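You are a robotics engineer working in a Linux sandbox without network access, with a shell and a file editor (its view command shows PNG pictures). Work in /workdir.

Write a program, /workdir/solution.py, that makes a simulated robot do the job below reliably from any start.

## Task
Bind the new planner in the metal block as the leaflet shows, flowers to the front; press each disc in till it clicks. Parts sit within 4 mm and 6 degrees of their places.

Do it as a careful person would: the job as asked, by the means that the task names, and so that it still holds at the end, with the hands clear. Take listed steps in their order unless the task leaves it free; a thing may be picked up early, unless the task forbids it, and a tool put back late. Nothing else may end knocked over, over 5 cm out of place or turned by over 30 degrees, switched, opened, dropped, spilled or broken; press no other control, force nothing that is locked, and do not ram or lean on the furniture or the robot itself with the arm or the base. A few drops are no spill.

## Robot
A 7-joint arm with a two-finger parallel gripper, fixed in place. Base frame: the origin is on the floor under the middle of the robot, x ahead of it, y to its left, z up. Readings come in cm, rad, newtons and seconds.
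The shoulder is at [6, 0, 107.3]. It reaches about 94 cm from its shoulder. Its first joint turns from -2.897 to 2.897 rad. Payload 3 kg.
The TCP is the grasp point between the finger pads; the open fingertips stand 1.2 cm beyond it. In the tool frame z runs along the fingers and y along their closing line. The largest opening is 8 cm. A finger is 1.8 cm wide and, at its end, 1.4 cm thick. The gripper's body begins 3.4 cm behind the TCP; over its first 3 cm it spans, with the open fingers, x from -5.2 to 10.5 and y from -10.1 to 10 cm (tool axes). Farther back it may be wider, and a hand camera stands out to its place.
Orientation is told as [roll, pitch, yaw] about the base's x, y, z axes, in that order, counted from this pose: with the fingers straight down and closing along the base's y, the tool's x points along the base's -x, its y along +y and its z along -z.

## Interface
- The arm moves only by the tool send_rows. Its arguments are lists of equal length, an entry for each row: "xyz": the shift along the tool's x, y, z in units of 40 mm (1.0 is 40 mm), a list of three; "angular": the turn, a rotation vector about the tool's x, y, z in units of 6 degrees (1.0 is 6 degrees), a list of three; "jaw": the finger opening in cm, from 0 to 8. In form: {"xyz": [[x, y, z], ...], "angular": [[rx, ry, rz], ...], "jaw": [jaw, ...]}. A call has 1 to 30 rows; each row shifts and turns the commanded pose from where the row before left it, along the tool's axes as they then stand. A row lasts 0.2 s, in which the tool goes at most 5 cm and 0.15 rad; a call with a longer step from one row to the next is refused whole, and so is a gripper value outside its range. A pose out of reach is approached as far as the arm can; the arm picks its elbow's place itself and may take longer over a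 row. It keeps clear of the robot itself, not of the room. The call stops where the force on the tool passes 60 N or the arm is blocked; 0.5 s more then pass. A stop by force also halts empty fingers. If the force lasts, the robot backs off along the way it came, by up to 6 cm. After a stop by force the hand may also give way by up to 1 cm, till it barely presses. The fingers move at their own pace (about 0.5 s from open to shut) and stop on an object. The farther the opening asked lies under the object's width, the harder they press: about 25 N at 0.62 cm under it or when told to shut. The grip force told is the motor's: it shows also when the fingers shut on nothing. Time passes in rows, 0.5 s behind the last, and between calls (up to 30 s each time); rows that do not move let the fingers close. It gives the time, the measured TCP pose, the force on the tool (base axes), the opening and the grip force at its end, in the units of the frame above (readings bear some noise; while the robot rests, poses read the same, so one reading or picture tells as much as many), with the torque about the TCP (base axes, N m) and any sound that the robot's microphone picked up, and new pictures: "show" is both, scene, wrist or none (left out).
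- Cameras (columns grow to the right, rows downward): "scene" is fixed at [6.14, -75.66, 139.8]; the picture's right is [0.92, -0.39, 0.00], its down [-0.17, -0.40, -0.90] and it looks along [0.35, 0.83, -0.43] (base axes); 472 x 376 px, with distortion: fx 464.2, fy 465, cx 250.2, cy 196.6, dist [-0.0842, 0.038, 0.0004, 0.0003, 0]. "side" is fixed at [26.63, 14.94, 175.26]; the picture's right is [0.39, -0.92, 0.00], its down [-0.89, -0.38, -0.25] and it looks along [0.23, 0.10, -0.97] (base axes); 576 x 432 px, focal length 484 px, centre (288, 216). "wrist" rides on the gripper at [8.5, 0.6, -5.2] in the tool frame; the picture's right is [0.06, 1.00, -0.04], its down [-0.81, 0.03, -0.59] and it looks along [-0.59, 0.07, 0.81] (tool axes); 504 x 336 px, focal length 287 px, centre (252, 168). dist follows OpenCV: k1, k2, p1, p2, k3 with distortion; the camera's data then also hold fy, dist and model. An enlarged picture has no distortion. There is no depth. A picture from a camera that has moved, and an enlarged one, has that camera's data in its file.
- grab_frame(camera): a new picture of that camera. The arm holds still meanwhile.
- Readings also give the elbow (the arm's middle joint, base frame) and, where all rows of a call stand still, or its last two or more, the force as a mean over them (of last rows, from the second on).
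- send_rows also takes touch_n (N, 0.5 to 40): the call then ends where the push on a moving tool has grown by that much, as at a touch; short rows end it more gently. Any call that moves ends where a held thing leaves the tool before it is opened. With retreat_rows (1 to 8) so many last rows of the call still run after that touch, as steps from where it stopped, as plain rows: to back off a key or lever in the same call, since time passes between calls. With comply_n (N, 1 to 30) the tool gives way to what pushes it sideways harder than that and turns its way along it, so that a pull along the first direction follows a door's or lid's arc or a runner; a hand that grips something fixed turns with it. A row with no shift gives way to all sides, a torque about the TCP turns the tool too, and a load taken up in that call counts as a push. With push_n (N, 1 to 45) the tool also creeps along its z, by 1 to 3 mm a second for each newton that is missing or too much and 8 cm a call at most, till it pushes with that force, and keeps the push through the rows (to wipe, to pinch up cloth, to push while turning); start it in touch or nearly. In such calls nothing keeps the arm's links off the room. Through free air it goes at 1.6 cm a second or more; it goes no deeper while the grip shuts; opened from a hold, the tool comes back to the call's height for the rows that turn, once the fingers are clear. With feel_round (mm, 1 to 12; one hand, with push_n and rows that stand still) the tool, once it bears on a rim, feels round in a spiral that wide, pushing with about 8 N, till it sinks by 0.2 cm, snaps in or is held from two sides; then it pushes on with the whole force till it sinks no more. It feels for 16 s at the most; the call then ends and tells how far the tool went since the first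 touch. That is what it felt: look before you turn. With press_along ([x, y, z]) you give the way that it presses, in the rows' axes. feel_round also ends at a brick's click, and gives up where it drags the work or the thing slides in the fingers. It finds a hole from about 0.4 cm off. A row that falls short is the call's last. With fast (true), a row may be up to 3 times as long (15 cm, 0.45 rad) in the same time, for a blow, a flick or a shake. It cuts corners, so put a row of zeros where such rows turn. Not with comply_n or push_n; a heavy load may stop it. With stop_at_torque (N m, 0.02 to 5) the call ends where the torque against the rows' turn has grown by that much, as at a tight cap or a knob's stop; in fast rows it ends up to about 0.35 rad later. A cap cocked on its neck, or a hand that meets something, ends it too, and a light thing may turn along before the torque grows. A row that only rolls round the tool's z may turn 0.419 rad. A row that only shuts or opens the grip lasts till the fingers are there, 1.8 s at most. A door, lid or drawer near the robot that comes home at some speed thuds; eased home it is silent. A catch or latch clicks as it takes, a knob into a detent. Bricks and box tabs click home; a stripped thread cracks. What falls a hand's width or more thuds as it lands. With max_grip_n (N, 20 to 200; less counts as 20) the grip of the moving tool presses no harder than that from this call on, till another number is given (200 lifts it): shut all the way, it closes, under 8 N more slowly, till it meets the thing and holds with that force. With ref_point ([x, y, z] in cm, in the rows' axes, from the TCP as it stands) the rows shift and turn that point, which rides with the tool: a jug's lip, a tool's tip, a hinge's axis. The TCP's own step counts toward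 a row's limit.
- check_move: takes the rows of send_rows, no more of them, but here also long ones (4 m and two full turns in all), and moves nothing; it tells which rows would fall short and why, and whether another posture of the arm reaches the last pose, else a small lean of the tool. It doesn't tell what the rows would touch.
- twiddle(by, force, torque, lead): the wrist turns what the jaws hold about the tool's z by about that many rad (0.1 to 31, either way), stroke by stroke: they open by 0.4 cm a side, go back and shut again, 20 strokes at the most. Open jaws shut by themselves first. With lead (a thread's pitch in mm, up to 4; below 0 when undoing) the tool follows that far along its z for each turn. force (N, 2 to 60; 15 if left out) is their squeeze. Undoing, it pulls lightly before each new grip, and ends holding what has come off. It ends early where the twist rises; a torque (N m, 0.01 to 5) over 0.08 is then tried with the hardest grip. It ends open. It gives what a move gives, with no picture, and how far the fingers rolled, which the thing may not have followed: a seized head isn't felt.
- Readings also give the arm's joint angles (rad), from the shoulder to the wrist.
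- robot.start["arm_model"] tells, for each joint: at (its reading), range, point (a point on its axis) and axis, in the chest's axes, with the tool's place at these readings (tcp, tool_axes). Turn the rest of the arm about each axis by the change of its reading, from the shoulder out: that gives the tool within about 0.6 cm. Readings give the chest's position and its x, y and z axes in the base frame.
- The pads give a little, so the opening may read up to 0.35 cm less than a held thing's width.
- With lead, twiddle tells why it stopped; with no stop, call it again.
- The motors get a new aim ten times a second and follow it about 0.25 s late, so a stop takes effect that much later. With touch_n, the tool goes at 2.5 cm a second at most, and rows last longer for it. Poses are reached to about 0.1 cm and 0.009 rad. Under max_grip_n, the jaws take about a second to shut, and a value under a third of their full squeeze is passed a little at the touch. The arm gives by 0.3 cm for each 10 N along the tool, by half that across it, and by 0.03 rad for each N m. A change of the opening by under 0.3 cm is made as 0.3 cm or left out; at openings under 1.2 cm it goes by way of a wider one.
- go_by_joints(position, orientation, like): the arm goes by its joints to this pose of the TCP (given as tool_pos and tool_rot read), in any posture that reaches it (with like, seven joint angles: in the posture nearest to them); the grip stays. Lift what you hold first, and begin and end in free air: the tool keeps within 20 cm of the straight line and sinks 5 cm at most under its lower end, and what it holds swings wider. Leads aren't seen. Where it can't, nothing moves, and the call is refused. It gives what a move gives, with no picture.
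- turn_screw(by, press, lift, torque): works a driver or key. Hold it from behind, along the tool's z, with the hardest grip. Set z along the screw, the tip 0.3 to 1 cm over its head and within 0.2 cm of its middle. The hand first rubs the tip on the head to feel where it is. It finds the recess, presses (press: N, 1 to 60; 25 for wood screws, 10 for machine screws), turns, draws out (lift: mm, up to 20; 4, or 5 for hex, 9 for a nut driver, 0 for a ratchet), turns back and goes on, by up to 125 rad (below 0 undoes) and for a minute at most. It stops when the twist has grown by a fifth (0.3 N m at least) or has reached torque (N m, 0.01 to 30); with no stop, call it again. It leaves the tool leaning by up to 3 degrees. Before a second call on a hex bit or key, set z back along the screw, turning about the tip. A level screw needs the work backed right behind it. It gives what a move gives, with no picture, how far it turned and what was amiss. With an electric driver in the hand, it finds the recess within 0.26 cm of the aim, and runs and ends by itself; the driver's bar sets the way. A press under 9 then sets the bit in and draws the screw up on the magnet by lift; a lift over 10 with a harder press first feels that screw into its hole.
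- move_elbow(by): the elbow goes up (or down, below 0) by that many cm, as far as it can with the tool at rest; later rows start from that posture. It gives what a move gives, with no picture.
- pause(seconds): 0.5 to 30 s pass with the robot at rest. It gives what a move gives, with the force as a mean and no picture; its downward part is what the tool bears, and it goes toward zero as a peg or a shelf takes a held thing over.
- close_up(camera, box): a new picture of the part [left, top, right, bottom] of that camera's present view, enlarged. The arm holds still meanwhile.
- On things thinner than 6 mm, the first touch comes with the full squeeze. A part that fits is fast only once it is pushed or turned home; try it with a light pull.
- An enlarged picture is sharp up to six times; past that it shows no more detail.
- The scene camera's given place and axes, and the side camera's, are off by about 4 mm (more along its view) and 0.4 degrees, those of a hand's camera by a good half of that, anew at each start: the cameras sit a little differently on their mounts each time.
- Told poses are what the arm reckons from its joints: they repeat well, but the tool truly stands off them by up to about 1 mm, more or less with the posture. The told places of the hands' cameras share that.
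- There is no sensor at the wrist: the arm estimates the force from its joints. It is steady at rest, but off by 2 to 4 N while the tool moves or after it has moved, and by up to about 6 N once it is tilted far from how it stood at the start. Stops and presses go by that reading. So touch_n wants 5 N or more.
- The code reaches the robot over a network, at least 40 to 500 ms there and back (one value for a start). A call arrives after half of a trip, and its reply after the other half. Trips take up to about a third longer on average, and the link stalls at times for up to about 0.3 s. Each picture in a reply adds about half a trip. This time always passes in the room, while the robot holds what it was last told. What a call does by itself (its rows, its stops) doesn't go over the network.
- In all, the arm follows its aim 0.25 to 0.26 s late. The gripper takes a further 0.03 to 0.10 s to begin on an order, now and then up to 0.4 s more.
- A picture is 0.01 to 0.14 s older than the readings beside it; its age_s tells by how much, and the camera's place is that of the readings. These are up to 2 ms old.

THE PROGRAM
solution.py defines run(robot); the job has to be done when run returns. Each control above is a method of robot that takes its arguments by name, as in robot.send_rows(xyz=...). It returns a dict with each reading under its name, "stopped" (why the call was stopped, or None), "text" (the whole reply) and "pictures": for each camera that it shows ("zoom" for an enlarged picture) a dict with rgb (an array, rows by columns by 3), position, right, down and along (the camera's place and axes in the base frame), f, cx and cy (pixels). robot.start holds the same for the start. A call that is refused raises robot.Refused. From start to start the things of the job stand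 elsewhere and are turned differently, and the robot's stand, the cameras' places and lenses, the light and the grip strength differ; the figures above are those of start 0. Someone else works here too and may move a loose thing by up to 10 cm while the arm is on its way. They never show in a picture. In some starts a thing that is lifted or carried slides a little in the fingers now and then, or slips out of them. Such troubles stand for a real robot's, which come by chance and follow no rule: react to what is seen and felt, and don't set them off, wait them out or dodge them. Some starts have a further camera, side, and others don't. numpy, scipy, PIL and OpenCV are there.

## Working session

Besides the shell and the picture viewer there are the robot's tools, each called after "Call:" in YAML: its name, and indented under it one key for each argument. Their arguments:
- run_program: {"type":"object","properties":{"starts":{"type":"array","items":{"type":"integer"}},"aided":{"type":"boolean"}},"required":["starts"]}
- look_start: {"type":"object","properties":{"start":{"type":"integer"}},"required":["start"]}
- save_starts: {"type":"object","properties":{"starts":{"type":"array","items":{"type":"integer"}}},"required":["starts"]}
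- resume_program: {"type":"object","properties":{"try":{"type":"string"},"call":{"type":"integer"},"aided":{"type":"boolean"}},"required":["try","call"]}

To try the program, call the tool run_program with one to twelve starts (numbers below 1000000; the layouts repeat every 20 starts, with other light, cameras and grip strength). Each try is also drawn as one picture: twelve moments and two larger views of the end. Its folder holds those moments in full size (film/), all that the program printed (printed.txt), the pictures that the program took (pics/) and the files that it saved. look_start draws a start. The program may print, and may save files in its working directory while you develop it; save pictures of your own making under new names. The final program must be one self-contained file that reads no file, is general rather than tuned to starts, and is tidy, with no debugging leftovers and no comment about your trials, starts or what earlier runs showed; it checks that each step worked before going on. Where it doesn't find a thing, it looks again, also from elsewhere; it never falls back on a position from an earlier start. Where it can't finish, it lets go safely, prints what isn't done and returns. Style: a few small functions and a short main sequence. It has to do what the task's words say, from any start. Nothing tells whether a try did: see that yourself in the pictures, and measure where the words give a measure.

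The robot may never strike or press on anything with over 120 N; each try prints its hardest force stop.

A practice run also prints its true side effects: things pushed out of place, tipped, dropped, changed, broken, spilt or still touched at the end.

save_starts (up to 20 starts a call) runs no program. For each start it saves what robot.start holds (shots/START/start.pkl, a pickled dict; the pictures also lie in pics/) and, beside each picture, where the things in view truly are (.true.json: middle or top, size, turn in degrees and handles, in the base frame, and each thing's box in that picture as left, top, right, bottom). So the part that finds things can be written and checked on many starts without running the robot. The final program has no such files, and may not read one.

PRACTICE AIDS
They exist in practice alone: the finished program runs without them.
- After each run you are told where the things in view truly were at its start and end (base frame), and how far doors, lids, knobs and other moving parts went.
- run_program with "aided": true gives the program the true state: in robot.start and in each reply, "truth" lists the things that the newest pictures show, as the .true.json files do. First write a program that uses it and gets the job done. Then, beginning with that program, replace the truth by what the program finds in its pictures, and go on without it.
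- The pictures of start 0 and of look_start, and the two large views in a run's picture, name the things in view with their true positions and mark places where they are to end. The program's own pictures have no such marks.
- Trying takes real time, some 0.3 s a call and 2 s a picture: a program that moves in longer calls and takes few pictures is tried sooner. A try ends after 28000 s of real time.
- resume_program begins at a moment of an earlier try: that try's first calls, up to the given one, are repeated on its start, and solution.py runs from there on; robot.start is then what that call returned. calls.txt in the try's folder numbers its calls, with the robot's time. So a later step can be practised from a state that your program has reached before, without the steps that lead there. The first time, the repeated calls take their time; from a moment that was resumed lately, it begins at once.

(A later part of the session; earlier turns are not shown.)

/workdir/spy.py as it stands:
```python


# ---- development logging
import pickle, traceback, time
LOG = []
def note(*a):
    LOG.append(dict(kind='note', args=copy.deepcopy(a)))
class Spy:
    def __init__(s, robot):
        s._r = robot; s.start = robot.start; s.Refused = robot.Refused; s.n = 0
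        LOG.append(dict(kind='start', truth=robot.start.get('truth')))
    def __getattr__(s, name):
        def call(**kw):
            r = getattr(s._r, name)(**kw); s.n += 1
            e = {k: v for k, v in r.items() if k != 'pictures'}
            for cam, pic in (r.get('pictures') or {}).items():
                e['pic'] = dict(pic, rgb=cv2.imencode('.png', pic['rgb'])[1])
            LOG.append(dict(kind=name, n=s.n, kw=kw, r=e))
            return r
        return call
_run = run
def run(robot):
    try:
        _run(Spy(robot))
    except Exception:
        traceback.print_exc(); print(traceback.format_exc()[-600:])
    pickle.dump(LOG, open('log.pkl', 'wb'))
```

```bash
cd /workdir && cat build.sh && cat p2.py
```

```text
#!/bin/sh
# build.sh dev|final
if [ "$1" = final ]; then cat p1.py p2.py | grep -v '#D$' > solution.py; else cat p1.py p2.py spy.py > solution.py; fi
cat p1.py p2.py spy.py > dev.py
python3 -c "import solution"


# ---------------------------------------------------------------- the arm

SHOULDER = np.array([6.0, 0.0, 107.3])
ARM_LENGTH = 71.5                         # from the shoulder to the wrist, nearly stretched
DOWN = np.diag([-1.0, 1.0, -1.0])
FINGERTIPS = -1.2 * UP
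OPEN = 8.0


class Mishap(Exception):
    """A step went wrong and may be tried again."""


class Trouble(Exception):
    """The job can't go on."""


def azimuth(point):
    return np.arctan2(point[Y] - SHOULDER[Y], point[X] - SHOULDER[X])


def radius(point):
    return np.hypot(*(point[:2] - SHOULDER[:2]))


def twist(point, yaw):
    """How far the last joint stands from the middle of its range."""
    return wrap(yaw - azimuth(point) - np.pi / 4)


def easier(point, yaw):
    """This yaw or its opposite, whichever twists the wrist less."""
    return min((yaw, yaw + np.pi), key=lambda yaw: abs(twist(point, yaw)))


def hand_axes(attitude):
    """Forward, left and up of the hand, for its tilt about x and y and its yaw."""
    return Rotation.from_rotvec(attitude * [1, 1, 0]).as_matrix() @ turn(attitude[Z])


def stance(point, yaw, at, pitch):
    """The TCP and attitude that bring the hand's point `at` to `point`, leaning out only as far as reach demands."""
    outward = heading(azimuth(point))
    yaw = azimuth(point) + np.pi / 4 + twist(point, yaw)
    for lean in np.arange(0, 1.2, 0.003):
        attitude = pitch * heading(yaw + np.pi / 2) - lean * np.cross(UP, outward) + yaw * UP
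        axes = hand_axes(attitude)
        tcp = point[:3] - axes @ at
        aside = np.cross(axes[:, Z], np.cross(tcp - SHOULDER, axes[:, Z]))
        wrist = tcp + 20.7 * axes[:, Z] - 8.8 * aside / np.linalg.norm(aside)
        if np.linalg.norm(wrist - SHOULDER) < ARM_LENGTH:
            break
    return tcp, attitude


class Arm:
    """Moves in base coordinates. A point `at` of the hand is [forward, left, up] from the TCP."""

    def __init__(self, robot):
        self.robot = robot
        self.jaw = OPEN
        self.taken_at = None                  # TCP and yaw where the thing in the fingers was gripped
        self.mount, self.white = np.zeros(6), np.ones(3)
        self.read(robot.start)
        self.eye = (robot.start["pictures"]["wrist"]["position"] - self.tcp) @ self.axes
        self.safe_height = SHOULDER[Z]

    def read(self, reply):
        self.reply = reply
        self.tcp = np.array(reply["tool_pos"], float)
        self.axes = Rotation.from_euler("xyz", reply["tool_rot"]).as_matrix()
        tilt = np.cross(UP, self.axes[:, Z]) / np.sinc(np.arccos(min(self.axes[Z, Z], 1)) / np.pi)
        level = hand_axes(tilt).T @ self.axes
        joints = reply["joint angles"]
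        wound = joints[0] + joints[2] - joints[6]
        self.attitude = tilt + UP * (wound + wrap(np.arctan2(level[Y, X], level[X, X]) - wound))

    def send(self, stances, **options):
        steps = list(zip([(self.tcp, self.axes), *stances], stances))
        self.read(self.robot.send_rows(
            xyz=[(DOWN @ a.T @ (q - p) / 4).tolist() for (p, a), (q, _) in steps],
            angular=[(DOWN @ Rotation.from_matrix(a.T @ b).as_rotvec(degrees=True) / 6).tolist()
                     for (_, a), (_, b) in steps],
            jaw=[self.jaw] * len(steps), **options))
        if self.taken_at and self.reply["width"] < 0.1:
            self.taken_at = None
            raise Mishap("it slipped from the fingers")

    def go(self, point, yaw, at=(0, 0, 0), pitch=0.0, step=4.5, **options):
        """Goes straight there. Tells whether a touch ended the move."""
        tcp, attitude = stance(point, yaw, at, pitch)
        if abs(wrap(attitude[Z] - self.attitude[Z])) < 0.2:
            attitude[Z] = self.attitude[Z] + wrap(attitude[Z] - self.attitude[Z])
        while True:
            count = int(max(np.linalg.norm(tcp - self.tcp) / step, np.linalg.norm(attitude - self.attitude) / 0.13)) + 1
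            path = zip(np.linspace(self.tcp, tcp, count + 1), np.linspace(self.attitude, attitude, count + 1))
            self.send([(p, hand_axes(a)) for p, a in path][1:31], **options)
            if count <= 30 or self.reply["stopped"]:
                return bool(self.reply["stopped"])

    def rise(self):
        if self.tcp[Z] < self.safe_height - 0.5:
            self.go(np.r_[self.tcp[:2], self.safe_height], self.attitude[Z])

    def untwist(self):
        """Brings the elbow, which drifts aside over many moves, back into the arm's plane."""
        joints = np.array(self.reply["joint angles"])
        if abs(joints[2]) > 0.5:
            joints[[0, 2, 4, 6]] = azimuth(self.tcp), 0, 0, azimuth(self.tcp) - self.attitude[Z]
            with suppress(self.robot.Refused):
                self.read(self.robot.go_by_joints(position=self.reply["tool_pos"], orientation=self.reply["tool_rot"],
                                                  like=joints.tolist()))

    def travel(self, point, yaw, at=(0, 0, 0), pitch=0.0):
        """Goes there over everything on the table."""
        tcp, _ = stance(point, yaw, at, pitch)
        self.rise()
        if tcp[Z] < self.safe_height - 0.5:
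            self.go(np.r_[tcp[:2], self.safe_height], yaw)
        self.go(point, yaw, at, pitch)

    def settle(self, point, yaw, at):
        """Works off the last millimetre by which the hand's point `at` misses its aim."""
        aim = stance(point, yaw, at, 0.0)[1][Z]
        for _ in range(8):
            miss = point[:3] - self.tcp - self.axes @ at
            askew = wrap(aim - self.attitude[Z])
            along, across, _ = abs(miss @ self.axes)
            if along < 0.06 and across + 4.5 * abs(askew) < 0.055:
                break
            self.send([(self.tcp + 0.8 * miss, self.axes @ turn(0.8 * askew))])
        note("settled", miss @ self.axes, askew)  #D
        if max(along, across) > 0.3:
            raise Mishap("the hand did not get there")

    def grip(self, *openings):
        for self.jaw in map(float, openings):
            self.send([(self.tcp, self.axes)] * 2)

    def pinch(self):
        """Shuts on a thin thing, the last of the way from rest so as not to strike it."""
        self.grip(0.7, 0.33, 0)
        if not 0.1 < self.reply["width"] < 0.8:
            self.grip(1.7)
            raise Mishap("the fingers missed it")
        self.taken_at = self.tcp, self.attitude[Z]

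    def release(self, *openings):
        self.taken_at = None
        self.grip(*openings)

    def put_back(self):
        """Sets what the fingers may hold down where it was taken."""
        if self.taken_at:
            tcp, yaw = self.taken_at
            with suppress(Mishap):
                self.travel(tcp + 5 * UP, yaw)
                self.settle(tcp + 5 * UP, yaw, np.zeros(3))
                self.go(tcp, yaw, step=0.2, touch_n=9)
            self.release(1.7)

    def clicked(self):
        return any(sound in str(self.reply.get("heard")) for sound in ("snap", "click"))

    def look(self):
        return View(self.robot.grab_frame(camera="wrist")["pictures"]["wrist"], self.mount, self.white)

    def view(self, point, yaw, at=(0, 0, 0), pitch=0.0):
        """A picture from there, or with as much of that yaw as the wrist allows."""
        self.travel(point, yaw - twist(point, yaw) + np.clip(twist(point, yaw), -2.6, 2.6), at, pitch)
        return self.look()


# ---------------------------------------------------------------- finding things

class Bench:
    """Where the things on the table are."""

    def __init__(self, arm):
        self.arm = arm
        self.table, self.scale = 74.0, 1.0    # rough, till the block is measured
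        self.block = self.rack = self.holder = None
        self.rack_drawn = 0.0
        self.overview = []

    def guesses(self, what, last, spot, least):
        """Likely poses of a thing: where it was, where the overview shows it, then from new overviews."""
        if last is not None:
            yield last
        for reach, first in ((0, 0), (52, -5), (58, -22)):
            if reach:
                sweep = np.radians(np.arange(first, 120, 35))[::1 if azimuth(self.arm.tcp) < 0.8 else -1]
                self.overview = [self.arm.view(SHOULDER + reach * heading(a) + 17 * UP, a, pitch=0.35) for a in sweep]
            score, pose = best(seen for seen in map(spot, self.overview) if seen[0] > least and 42 < radius(seen[1]) < 90)
            note("guess", what, reach, score, pose)  #D
            if score:
                yield np.r_[pose[:SCALE], self.scale]
        raise Trouble(f"the {what} was not found")

    def measure_block(self):
        """Views from all sides give the block's pose and front, the camera's mount and its white."""
        arm = self.arm
        for pose in self.guesses("block", None, lambda view: spot_block(view, self.table), 0.5):
            views, flanks = [], {}
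            for quarter in sorted((-1, 0, 1, 2), key=lambda k: twist(pose, pose[YAW] + k * np.pi / 2)):
                yaw = pose[YAW] + quarter * np.pi / 2
                if quarter % 2:
                    views.append(arm.view(pose, yaw, (8, 0, -26), 0.6))
                views.append(arm.view(pose, yaw, (4 * (quarter % 2), 0, -13)))
                flanks[-quarter] = views[-1]
            arm.mount[:] = 0
            _, pose = fit([(view, BLOCK_OUTLINE) for view in views], pose, [2, 2, 2, 0.1, 0, 0.05], (24, 16))
            share, pose = fit([(view, BLOCK_OUTLINE) for view in views], pose, [1, 1, 1, 0.05, 0, 0.05],
                              (16, 8, 4, 2, 2), [0.25, 0.25, 0.35, 0.005, 0.005, 0.005])
            label = {side: flanks[side].colour(pose, grid(np.arange(-4, 4.1, 0.5), side * 4.5, [-3, -2.5, -2])).sum()
                     / (flanks[side].colour(pose, grid([-8, -7, 7, 8], side * 4.5, [-3, -2.5, -2])).sum() + 1)
                     for side in (-1, 1)}
            note("block", share, pose, arm.mount, label)  #D
            if share > 0.6 and abs(label[1] - label[-1]) > 0.12:
                break
        pose[YAW] += np.pi * (label[1] < label[-1])
        self.block, self.scale = pose, pose[SCALE]
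        self.table = pose[Z] - BLOCK[Z] * self.scale
        grey = np.array([view.colour(pose, grid(np.arange(-9, 10), [-3.2, 3.2])) for view in views])
        arm.white = np.median(grey / grey.mean(1, keepdims=True), 0)
        note("white", arm.white)  #D
        self.overview = [view.altered(rgb=view.rgb / arm.white) for view in self.overview]
        arm.safe_height = self.table + 29

    def spot_rack(self, view):
        area, pose = spot_rack(view, self.table, self.block)
        if area > 0.08:
            tops = np.r_[pose[:2], self.table + 13 * self.scale, 0, 0, self.scale]
            score, edge = best(notched_edges(view, tops, COVER, np.radians(np.arange(0, 180, 2))))
            if score > 0.25:
                return area + score, np.r_[pose[:2], self.table, edge[YAW:]]
        return 0, None

    def find_pages(self, name):
        """The pages in the rack; this one is among them."""
        for rack in self.guesses(name, self.rack, self.spot_rack, 0):
            rack[YAW] = azimuth(rack) - np.pi / 2 + wrap(rack[YAW] + np.pi / 2 - azimuth(rack), np.pi)
            pages = read_rack(self.arm.view(rack, rack[YAW] + np.pi / 2, (7, 0, -32)), rack)
            self.arm.untwist()
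            if name in pages:
                self.rack = np.mean(list(pages.values()), 0)
                self.rack[Z] = self.table
                return pages

    def block_from(self, pose, yaws):
        """Fits the block to views from over it, in which a held page lines up with the slots."""
        at = (5, -3.5 * self.arm.eye[Y], pose[Z] - self.arm.safe_height)
        stack = grid([-9.7, 9.7], [-1.9, 1.9], [0, SPINE + 0.2])
        sights = [(self.arm.view(pose, yaw, at).without(pose, stack), BLOCK_OUTLINE) for yaw in yaws]
        share, pose = fit(sights, pose, [0.5, 0.5, 0, 0.03, 0, 0], (6, 3, 2, 2))
        note("check block", share, (pose - self.block)[:3] @ turn(pose[YAW]), pose[YAW] - self.block[YAW])  #D
        return share, pose, np.abs(place(pose, stack) - place(self.block, stack)).max()

    def check_block(self, yaw):
        """Makes sure that the block still stands where it did, with the hand at this yaw."""
        share, _, shift = self.block_from(self.block, [yaw])
        if share > 0.5 and shift < 0.3:
            return
        for guess in self.guesses("block", self.block, lambda view: spot_moved_block(view, self.block), 0.5):
            share, pose, shift = self.block_from(guess, guess[YAW] + np.radians([-90, 90]))
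            if share > 0.5:
                break
        if shift > 0.25:
            self.block = pose

    def find_disc(self, colour):
        """The pose of the holder's seat that most clearly has a disc of this colour."""
        for guess in self.guesses(f"{colour} disc", self.holder, lambda view: spot_holder(view, self.table), 0.4):
            above = self.arm.view(guess, easier(guess, guess[YAW] + np.pi / 2), (8, 0, -28), 0.6)
            self.arm.untwist()
            seen = spot_holder(above, self.table)[1]
            if np.linalg.norm(seen[:2] - guess[:2]) < 12:
                guess = seen
            yaw = easier(guess, guess[YAW] + np.pi / 2)
            front = self.arm.view(guess, yaw, (4, 0, -17))
            share, pose = fit_holder(front, np.r_[guess[:2], self.table + HOLDER[Z] * self.scale, yaw - np.pi / 2, 0, self.scale])
            note("holder", share, pose)  #D
            if share > 0.8:
                self.holder = pose
                score, seat = best((disc_score((above, front), pose, seat, colour), seat) for seat in SEATS)
                if score > 1.9:
                    return shifted(pose, [seat, 0, DISC_RISE])


# ---------------------------------------------------------------- pages

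PAGE_GRIP = 0.7 * UP                      # a page's top, from the TCP
UPRIGHT_REACH = 79.5
NUDGES = ((0, 0), (0, 0), (0, 0.13), (0, -0.13), (0.25, 0), (-0.25, 0), (0, 0.26), (0, -0.26), (0.5, 0), (-0.5, 0))


def straddle(arm, top, yaw, at):
    """Lowers the open fingers round a thing till its top is at the hand's point `at`."""
    arm.go(top, yaw, -1.8 * UP)
    if arm.go(top, yaw, at, step=0.5, touch_n=8):
        raise Mishap("the fingers met something")


def reach_page(arm, bench, name):
    """The page's pose. A rack too far for the upright hand is drawn closer, and goes back with its last page."""
    for _ in range(3):
        arm.jaw = OPEN
        pages = bench.find_pages(name)
        page, handle = pages[name], min(pages.values(), key=radius)
        room = (UPRIGHT_REACH - 1 - max(map(radius, pages.values()))) / max(np.sin(azimuth(page) - page[YAW]), 0.6)
        distance = min(room, bench.rack_drawn)
        if radius(page) < UPRIGHT_REACH and (name != "front cover" or distance < 1.5):
            return page
        yaw = easier(handle, handle[YAW])
        arm.jaw = 2.4
        arm.travel(handle, yaw, -4 * UP)
        straddle(arm, handle, yaw, PAGE_GRIP)
        arm.grip(0.7)
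        arm.go(shifted(handle, [0, distance + 0.5 * np.sign(distance), 0]), yaw, PAGE_GRIP, step=0.4, touch_n=15)
        arm.grip(3.4)
        arm.rise()
        bench.rack_drawn -= distance
        bench.rack = shifted(bench.rack, [0, distance, 0])
    raise Mishap("the rack would not slide")


def take_page(arm, bench, name):
    """Lifts the page out of the rack. Returns its foot in the hand, and the hand's turn against the block."""
    size, block = page_size(name), bench.block
    rough = reach_page(arm, bench, name)
    front = arm.view(rough, rough[YAW] + np.pi / 2, (6, 0, -11))
    face_share, page = fit_face(front, size, rough)
    rival_share, rival = best(fit_face(front, size, shifted(page, [x, 0, 0])) for x in NOTCHES[[2, 4]])
    face_share, page = fit_face(front, size, rival if rival_share > face_share + 0.1 else page)
    ways = [(taken, placed) for taken in (0, np.pi) for placed in (0, np.pi)]
    if name == "front cover":
        flowers = shows_flowers(front, page)
        ways = [(taken, placed) for taken, placed in ways if (taken == placed) == flowers]
    taken, placed = min(ways, key=lambda way: twist(page, page[YAW] + way[0]) ** 8 + twist(block, block[YAW] + way[1]) ** 8)
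    arm.jaw = 2.4
    arm.travel(page, page[YAW] + taken, -7 * UP)
    share, page = fit([(front, page_face(size)), (arm.look(), page_top(size))], page, [0.5, 0.5, 0.2, 0.02, 0, 0], (4, 2, 2))
    note("edge", face_share, share, page)  #D
    if face_share < 0.5 or share < 0.2:
        raise Mishap("it was not where it had been seen")
    yaw, drop = page[YAW] + taken, size[Z] * bench.scale * UP
    straddle(arm, page, yaw, PAGE_GRIP)
    arm.settle(page[:3] - drop, yaw, PAGE_GRIP - drop)
    arm.pinch()
    foot = (page[:3] - drop - arm.tcp) @ arm.axes * [1, 0, 1]
    arm.go(arm.tcp + 3.6 * UP, yaw, step=1)
    return foot, placed


def insert_page(arm, bench, slot, foot, placed):
    bench.check_block(bench.block[YAW] + placed)
    yaw, depth = bench.block[YAW] + placed, -foot[Z] - SPINE * bench.scale - 1.45
    arm.travel(place(bench.block, [0, -3.2, 3]), yaw, foot)
    for along, across in NUDGES:
        mouth = place(bench.block, [along, slot + across, 0])
        arm.go(mouth + 2.2 * UP, yaw, foot, step=1)
        arm.settle(mouth + 2.2 * UP, yaw, foot)
        note('over')  #D
        if not arm.go(mouth + 0.4 * UP, yaw, foot, step=0.2, touch_n=9):
            arm.settle(mouth + 0.4 * UP, yaw, foot)
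            arm.go(mouth - depth * UP, yaw, foot, step=0.2, touch_n=9)
        note("sunk", mouth[Z] - arm.tcp[Z] - foot[Z], depth)  #D
        if arm.tcp[Z] + foot[Z] < mouth[Z] - depth + 0.3:
            return arm.release(1.5, 4)
    raise Mishap("it did not enter its slot")


def page_is_seated(arm, bench, name, slot):
    size, home = page_size(name), shifted(bench.block, [0, slot, SPINE])
    arm.rise()
    arm.jaw = OPEN
    view = arm.view(home, home[YAW] + np.pi / 2, (5, 0, -12))
    share, pose = fit([(view, page_face(size))], home, [0.3, 0.02, 0.3, 0, 0, 0], (3, 2, 2))
    note("seated", name, share, pose - home, page_name(view, size, pose))  #D
    return (share > 0.42 and np.linalg.norm(pose - home) < 0.8 and page_name(view, size, pose) == name
            and (name != "front cover" or shows_flowers(view, pose)))


def bind_page(arm, bench, name, slot):
    for _ in range(4):
        try:
            insert_page(arm, bench, slot, *take_page(arm, bench, name))
        except Mishap as mishap:
            print(f"The {name}: {mishap}.")
            arm.put_back()
        if page_is_seated(arm, bench, name, slot):
            return
    raise Trouble(f"the {name} is not in its slot")


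# ---------------------------------------------------------------- discs

DISC_GRIP = 0.45 * UP                     # a disc's top, from the TCP
PRESSES = ((0, 28), (0, 40), (0.12, 48), (-0.12, 48), (0, 48), (0.25, 48), (-0.25, 48))   # cm aside, newtons


def take_disc(arm, bench, colour):
    arm.rise()
    arm.jaw = OPEN
    seat = bench.find_disc(colour)
    yaw = seat[YAW] + np.pi / 2
    face = arm.view(seat, easier(seat, seat[YAW]), (4, 0, -14))
    share, disc = fit([(face, DISC_FLANKS)], seat, [0.2, 0.2, 0, 0, 0, 0], (5, 3, 2))
    rolled = np.clip((disc - seat)[:3] @ heading(yaw), -0.3, 0.3) * (share > 0.5)
    note("rolled", share, rolled, disc)  #D
    top = place(seat, [0, rolled, DISC / 2])
    arm.jaw = 1.7
    arm.travel(top, yaw, -6 * UP)
    share, _ = fit([silhouette(arm.look(), bench.holder, HOLDER)], bench.holder, [0.2, 0.2, 0.1, 0.01, 0, 0], (3, 2))
    note("pre disc", share)  #D
    if share < 0.4:
        raise Mishap("the holder was not where it had been seen")
    straddle(arm, top, yaw, DISC_GRIP)
    arm.settle(top, yaw, DISC_GRIP)
    arm.pinch()
    middle = (top - DISC / 2 * bench.scale * UP - arm.tcp) @ arm.axes * [1, 0, 1]
    arm.go(arm.tcp + 3 * UP, yaw, step=1)
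    return middle


def push(arm, force):
    """One short push straight down, and back. The arm gives upward and outward, so the stroke slants inward."""
    give = (0.01 + 0.0008 * radius(arm.tcp)) * UP + 0.015 * heading(azimuth(arm.tcp))
    arm.send([(arm.tcp - part / 3 * force * give, arm.axes) for part in (1, 2, 3, 3, 3, 2, 1, 0)])


def press_home(arm, home, yaw, at):
    """Presses the hand's point `at` onto `home` till it clicks, or till the disc yields in the fingers."""
    for aside, force in PRESSES:
        point = place(home, [0, aside, 0])
        arm.go(point + 2.6 * UP, yaw, at, step=1)
        arm.settle(point + 2.6 * UP, yaw, at)
        if not arm.go(point - 0.8 * UP, yaw, at, step=0.15, touch_n=8):
            break
        note("touch", arm.clicked(), (arm.tcp + arm.axes @ at - home[:3]) @ turn(home[YAW]))  #D
        if not arm.clicked():
            push(arm, force)
            note("press", arm.clicked(), aside, force)  #D
        if arm.clicked():
            break
    return arm.clicked()


def insert_disc(arm, bench, notch, middle):
    bench.check_block(easier(bench.block, bench.block[YAW] + np.pi / 2))
    home = shifted(bench.block, [notch, 0, SPINE + DISC_RISE])
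    yaw = easier(bench.block, bench.block[YAW] + np.pi / 2)
    arm.travel(place(home, [0, 0, 4]), yaw, middle)
    clicked = press_home(arm, home, yaw, middle)
    arm.release(1.0)
    arm.go(place(home, [0, 0, 4]), yaw, FINGERTIPS, step=1)
    if not clicked:
        arm.grip(0)
        note("fingertips")  #D
        if not press_home(arm, shifted(home, [0, 0, DISC / 2]), yaw, FINGERTIPS):
            raise Trouble("a disc did not click in")


def bind_disc(arm, bench, colour, notch):
    for _ in range(4):
        try:
            return insert_disc(arm, bench, notch, take_disc(arm, bench, colour))
        except Mishap as mishap:
            print(f"A {colour} disc: {mishap}.")
            arm.put_back()
    raise Trouble(f"a {colour} disc is not in its notch")


def run(robot):
    arm = Arm(robot)
    bench = Bench(arm)
    try:
        bench.measure_block()
        for name, slot in zip(PAGE_HUES, SLOTS):
            note("PAGE", name)  #D
            bind_page(arm, bench, name, slot)
        for colour, notches in (("gold", NOTCHES[0::2]), ("red", NOTCHES[1::2])):
            for notch in notches:
                note("DISC", colour, notch)  #D
                bind_disc(arm, bench, colour, notch)
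    except Trouble as trouble:
        print("Not finished:", trouble)
        arm.put_back()
    arm.rise()
    arm.jaw = arm.jaw and OPEN  #D
    arm.view(bench.block, easier(bench.block, bench.block[YAW] + np.pi / 2), (8, 0, -28), 0.6)  #D
```

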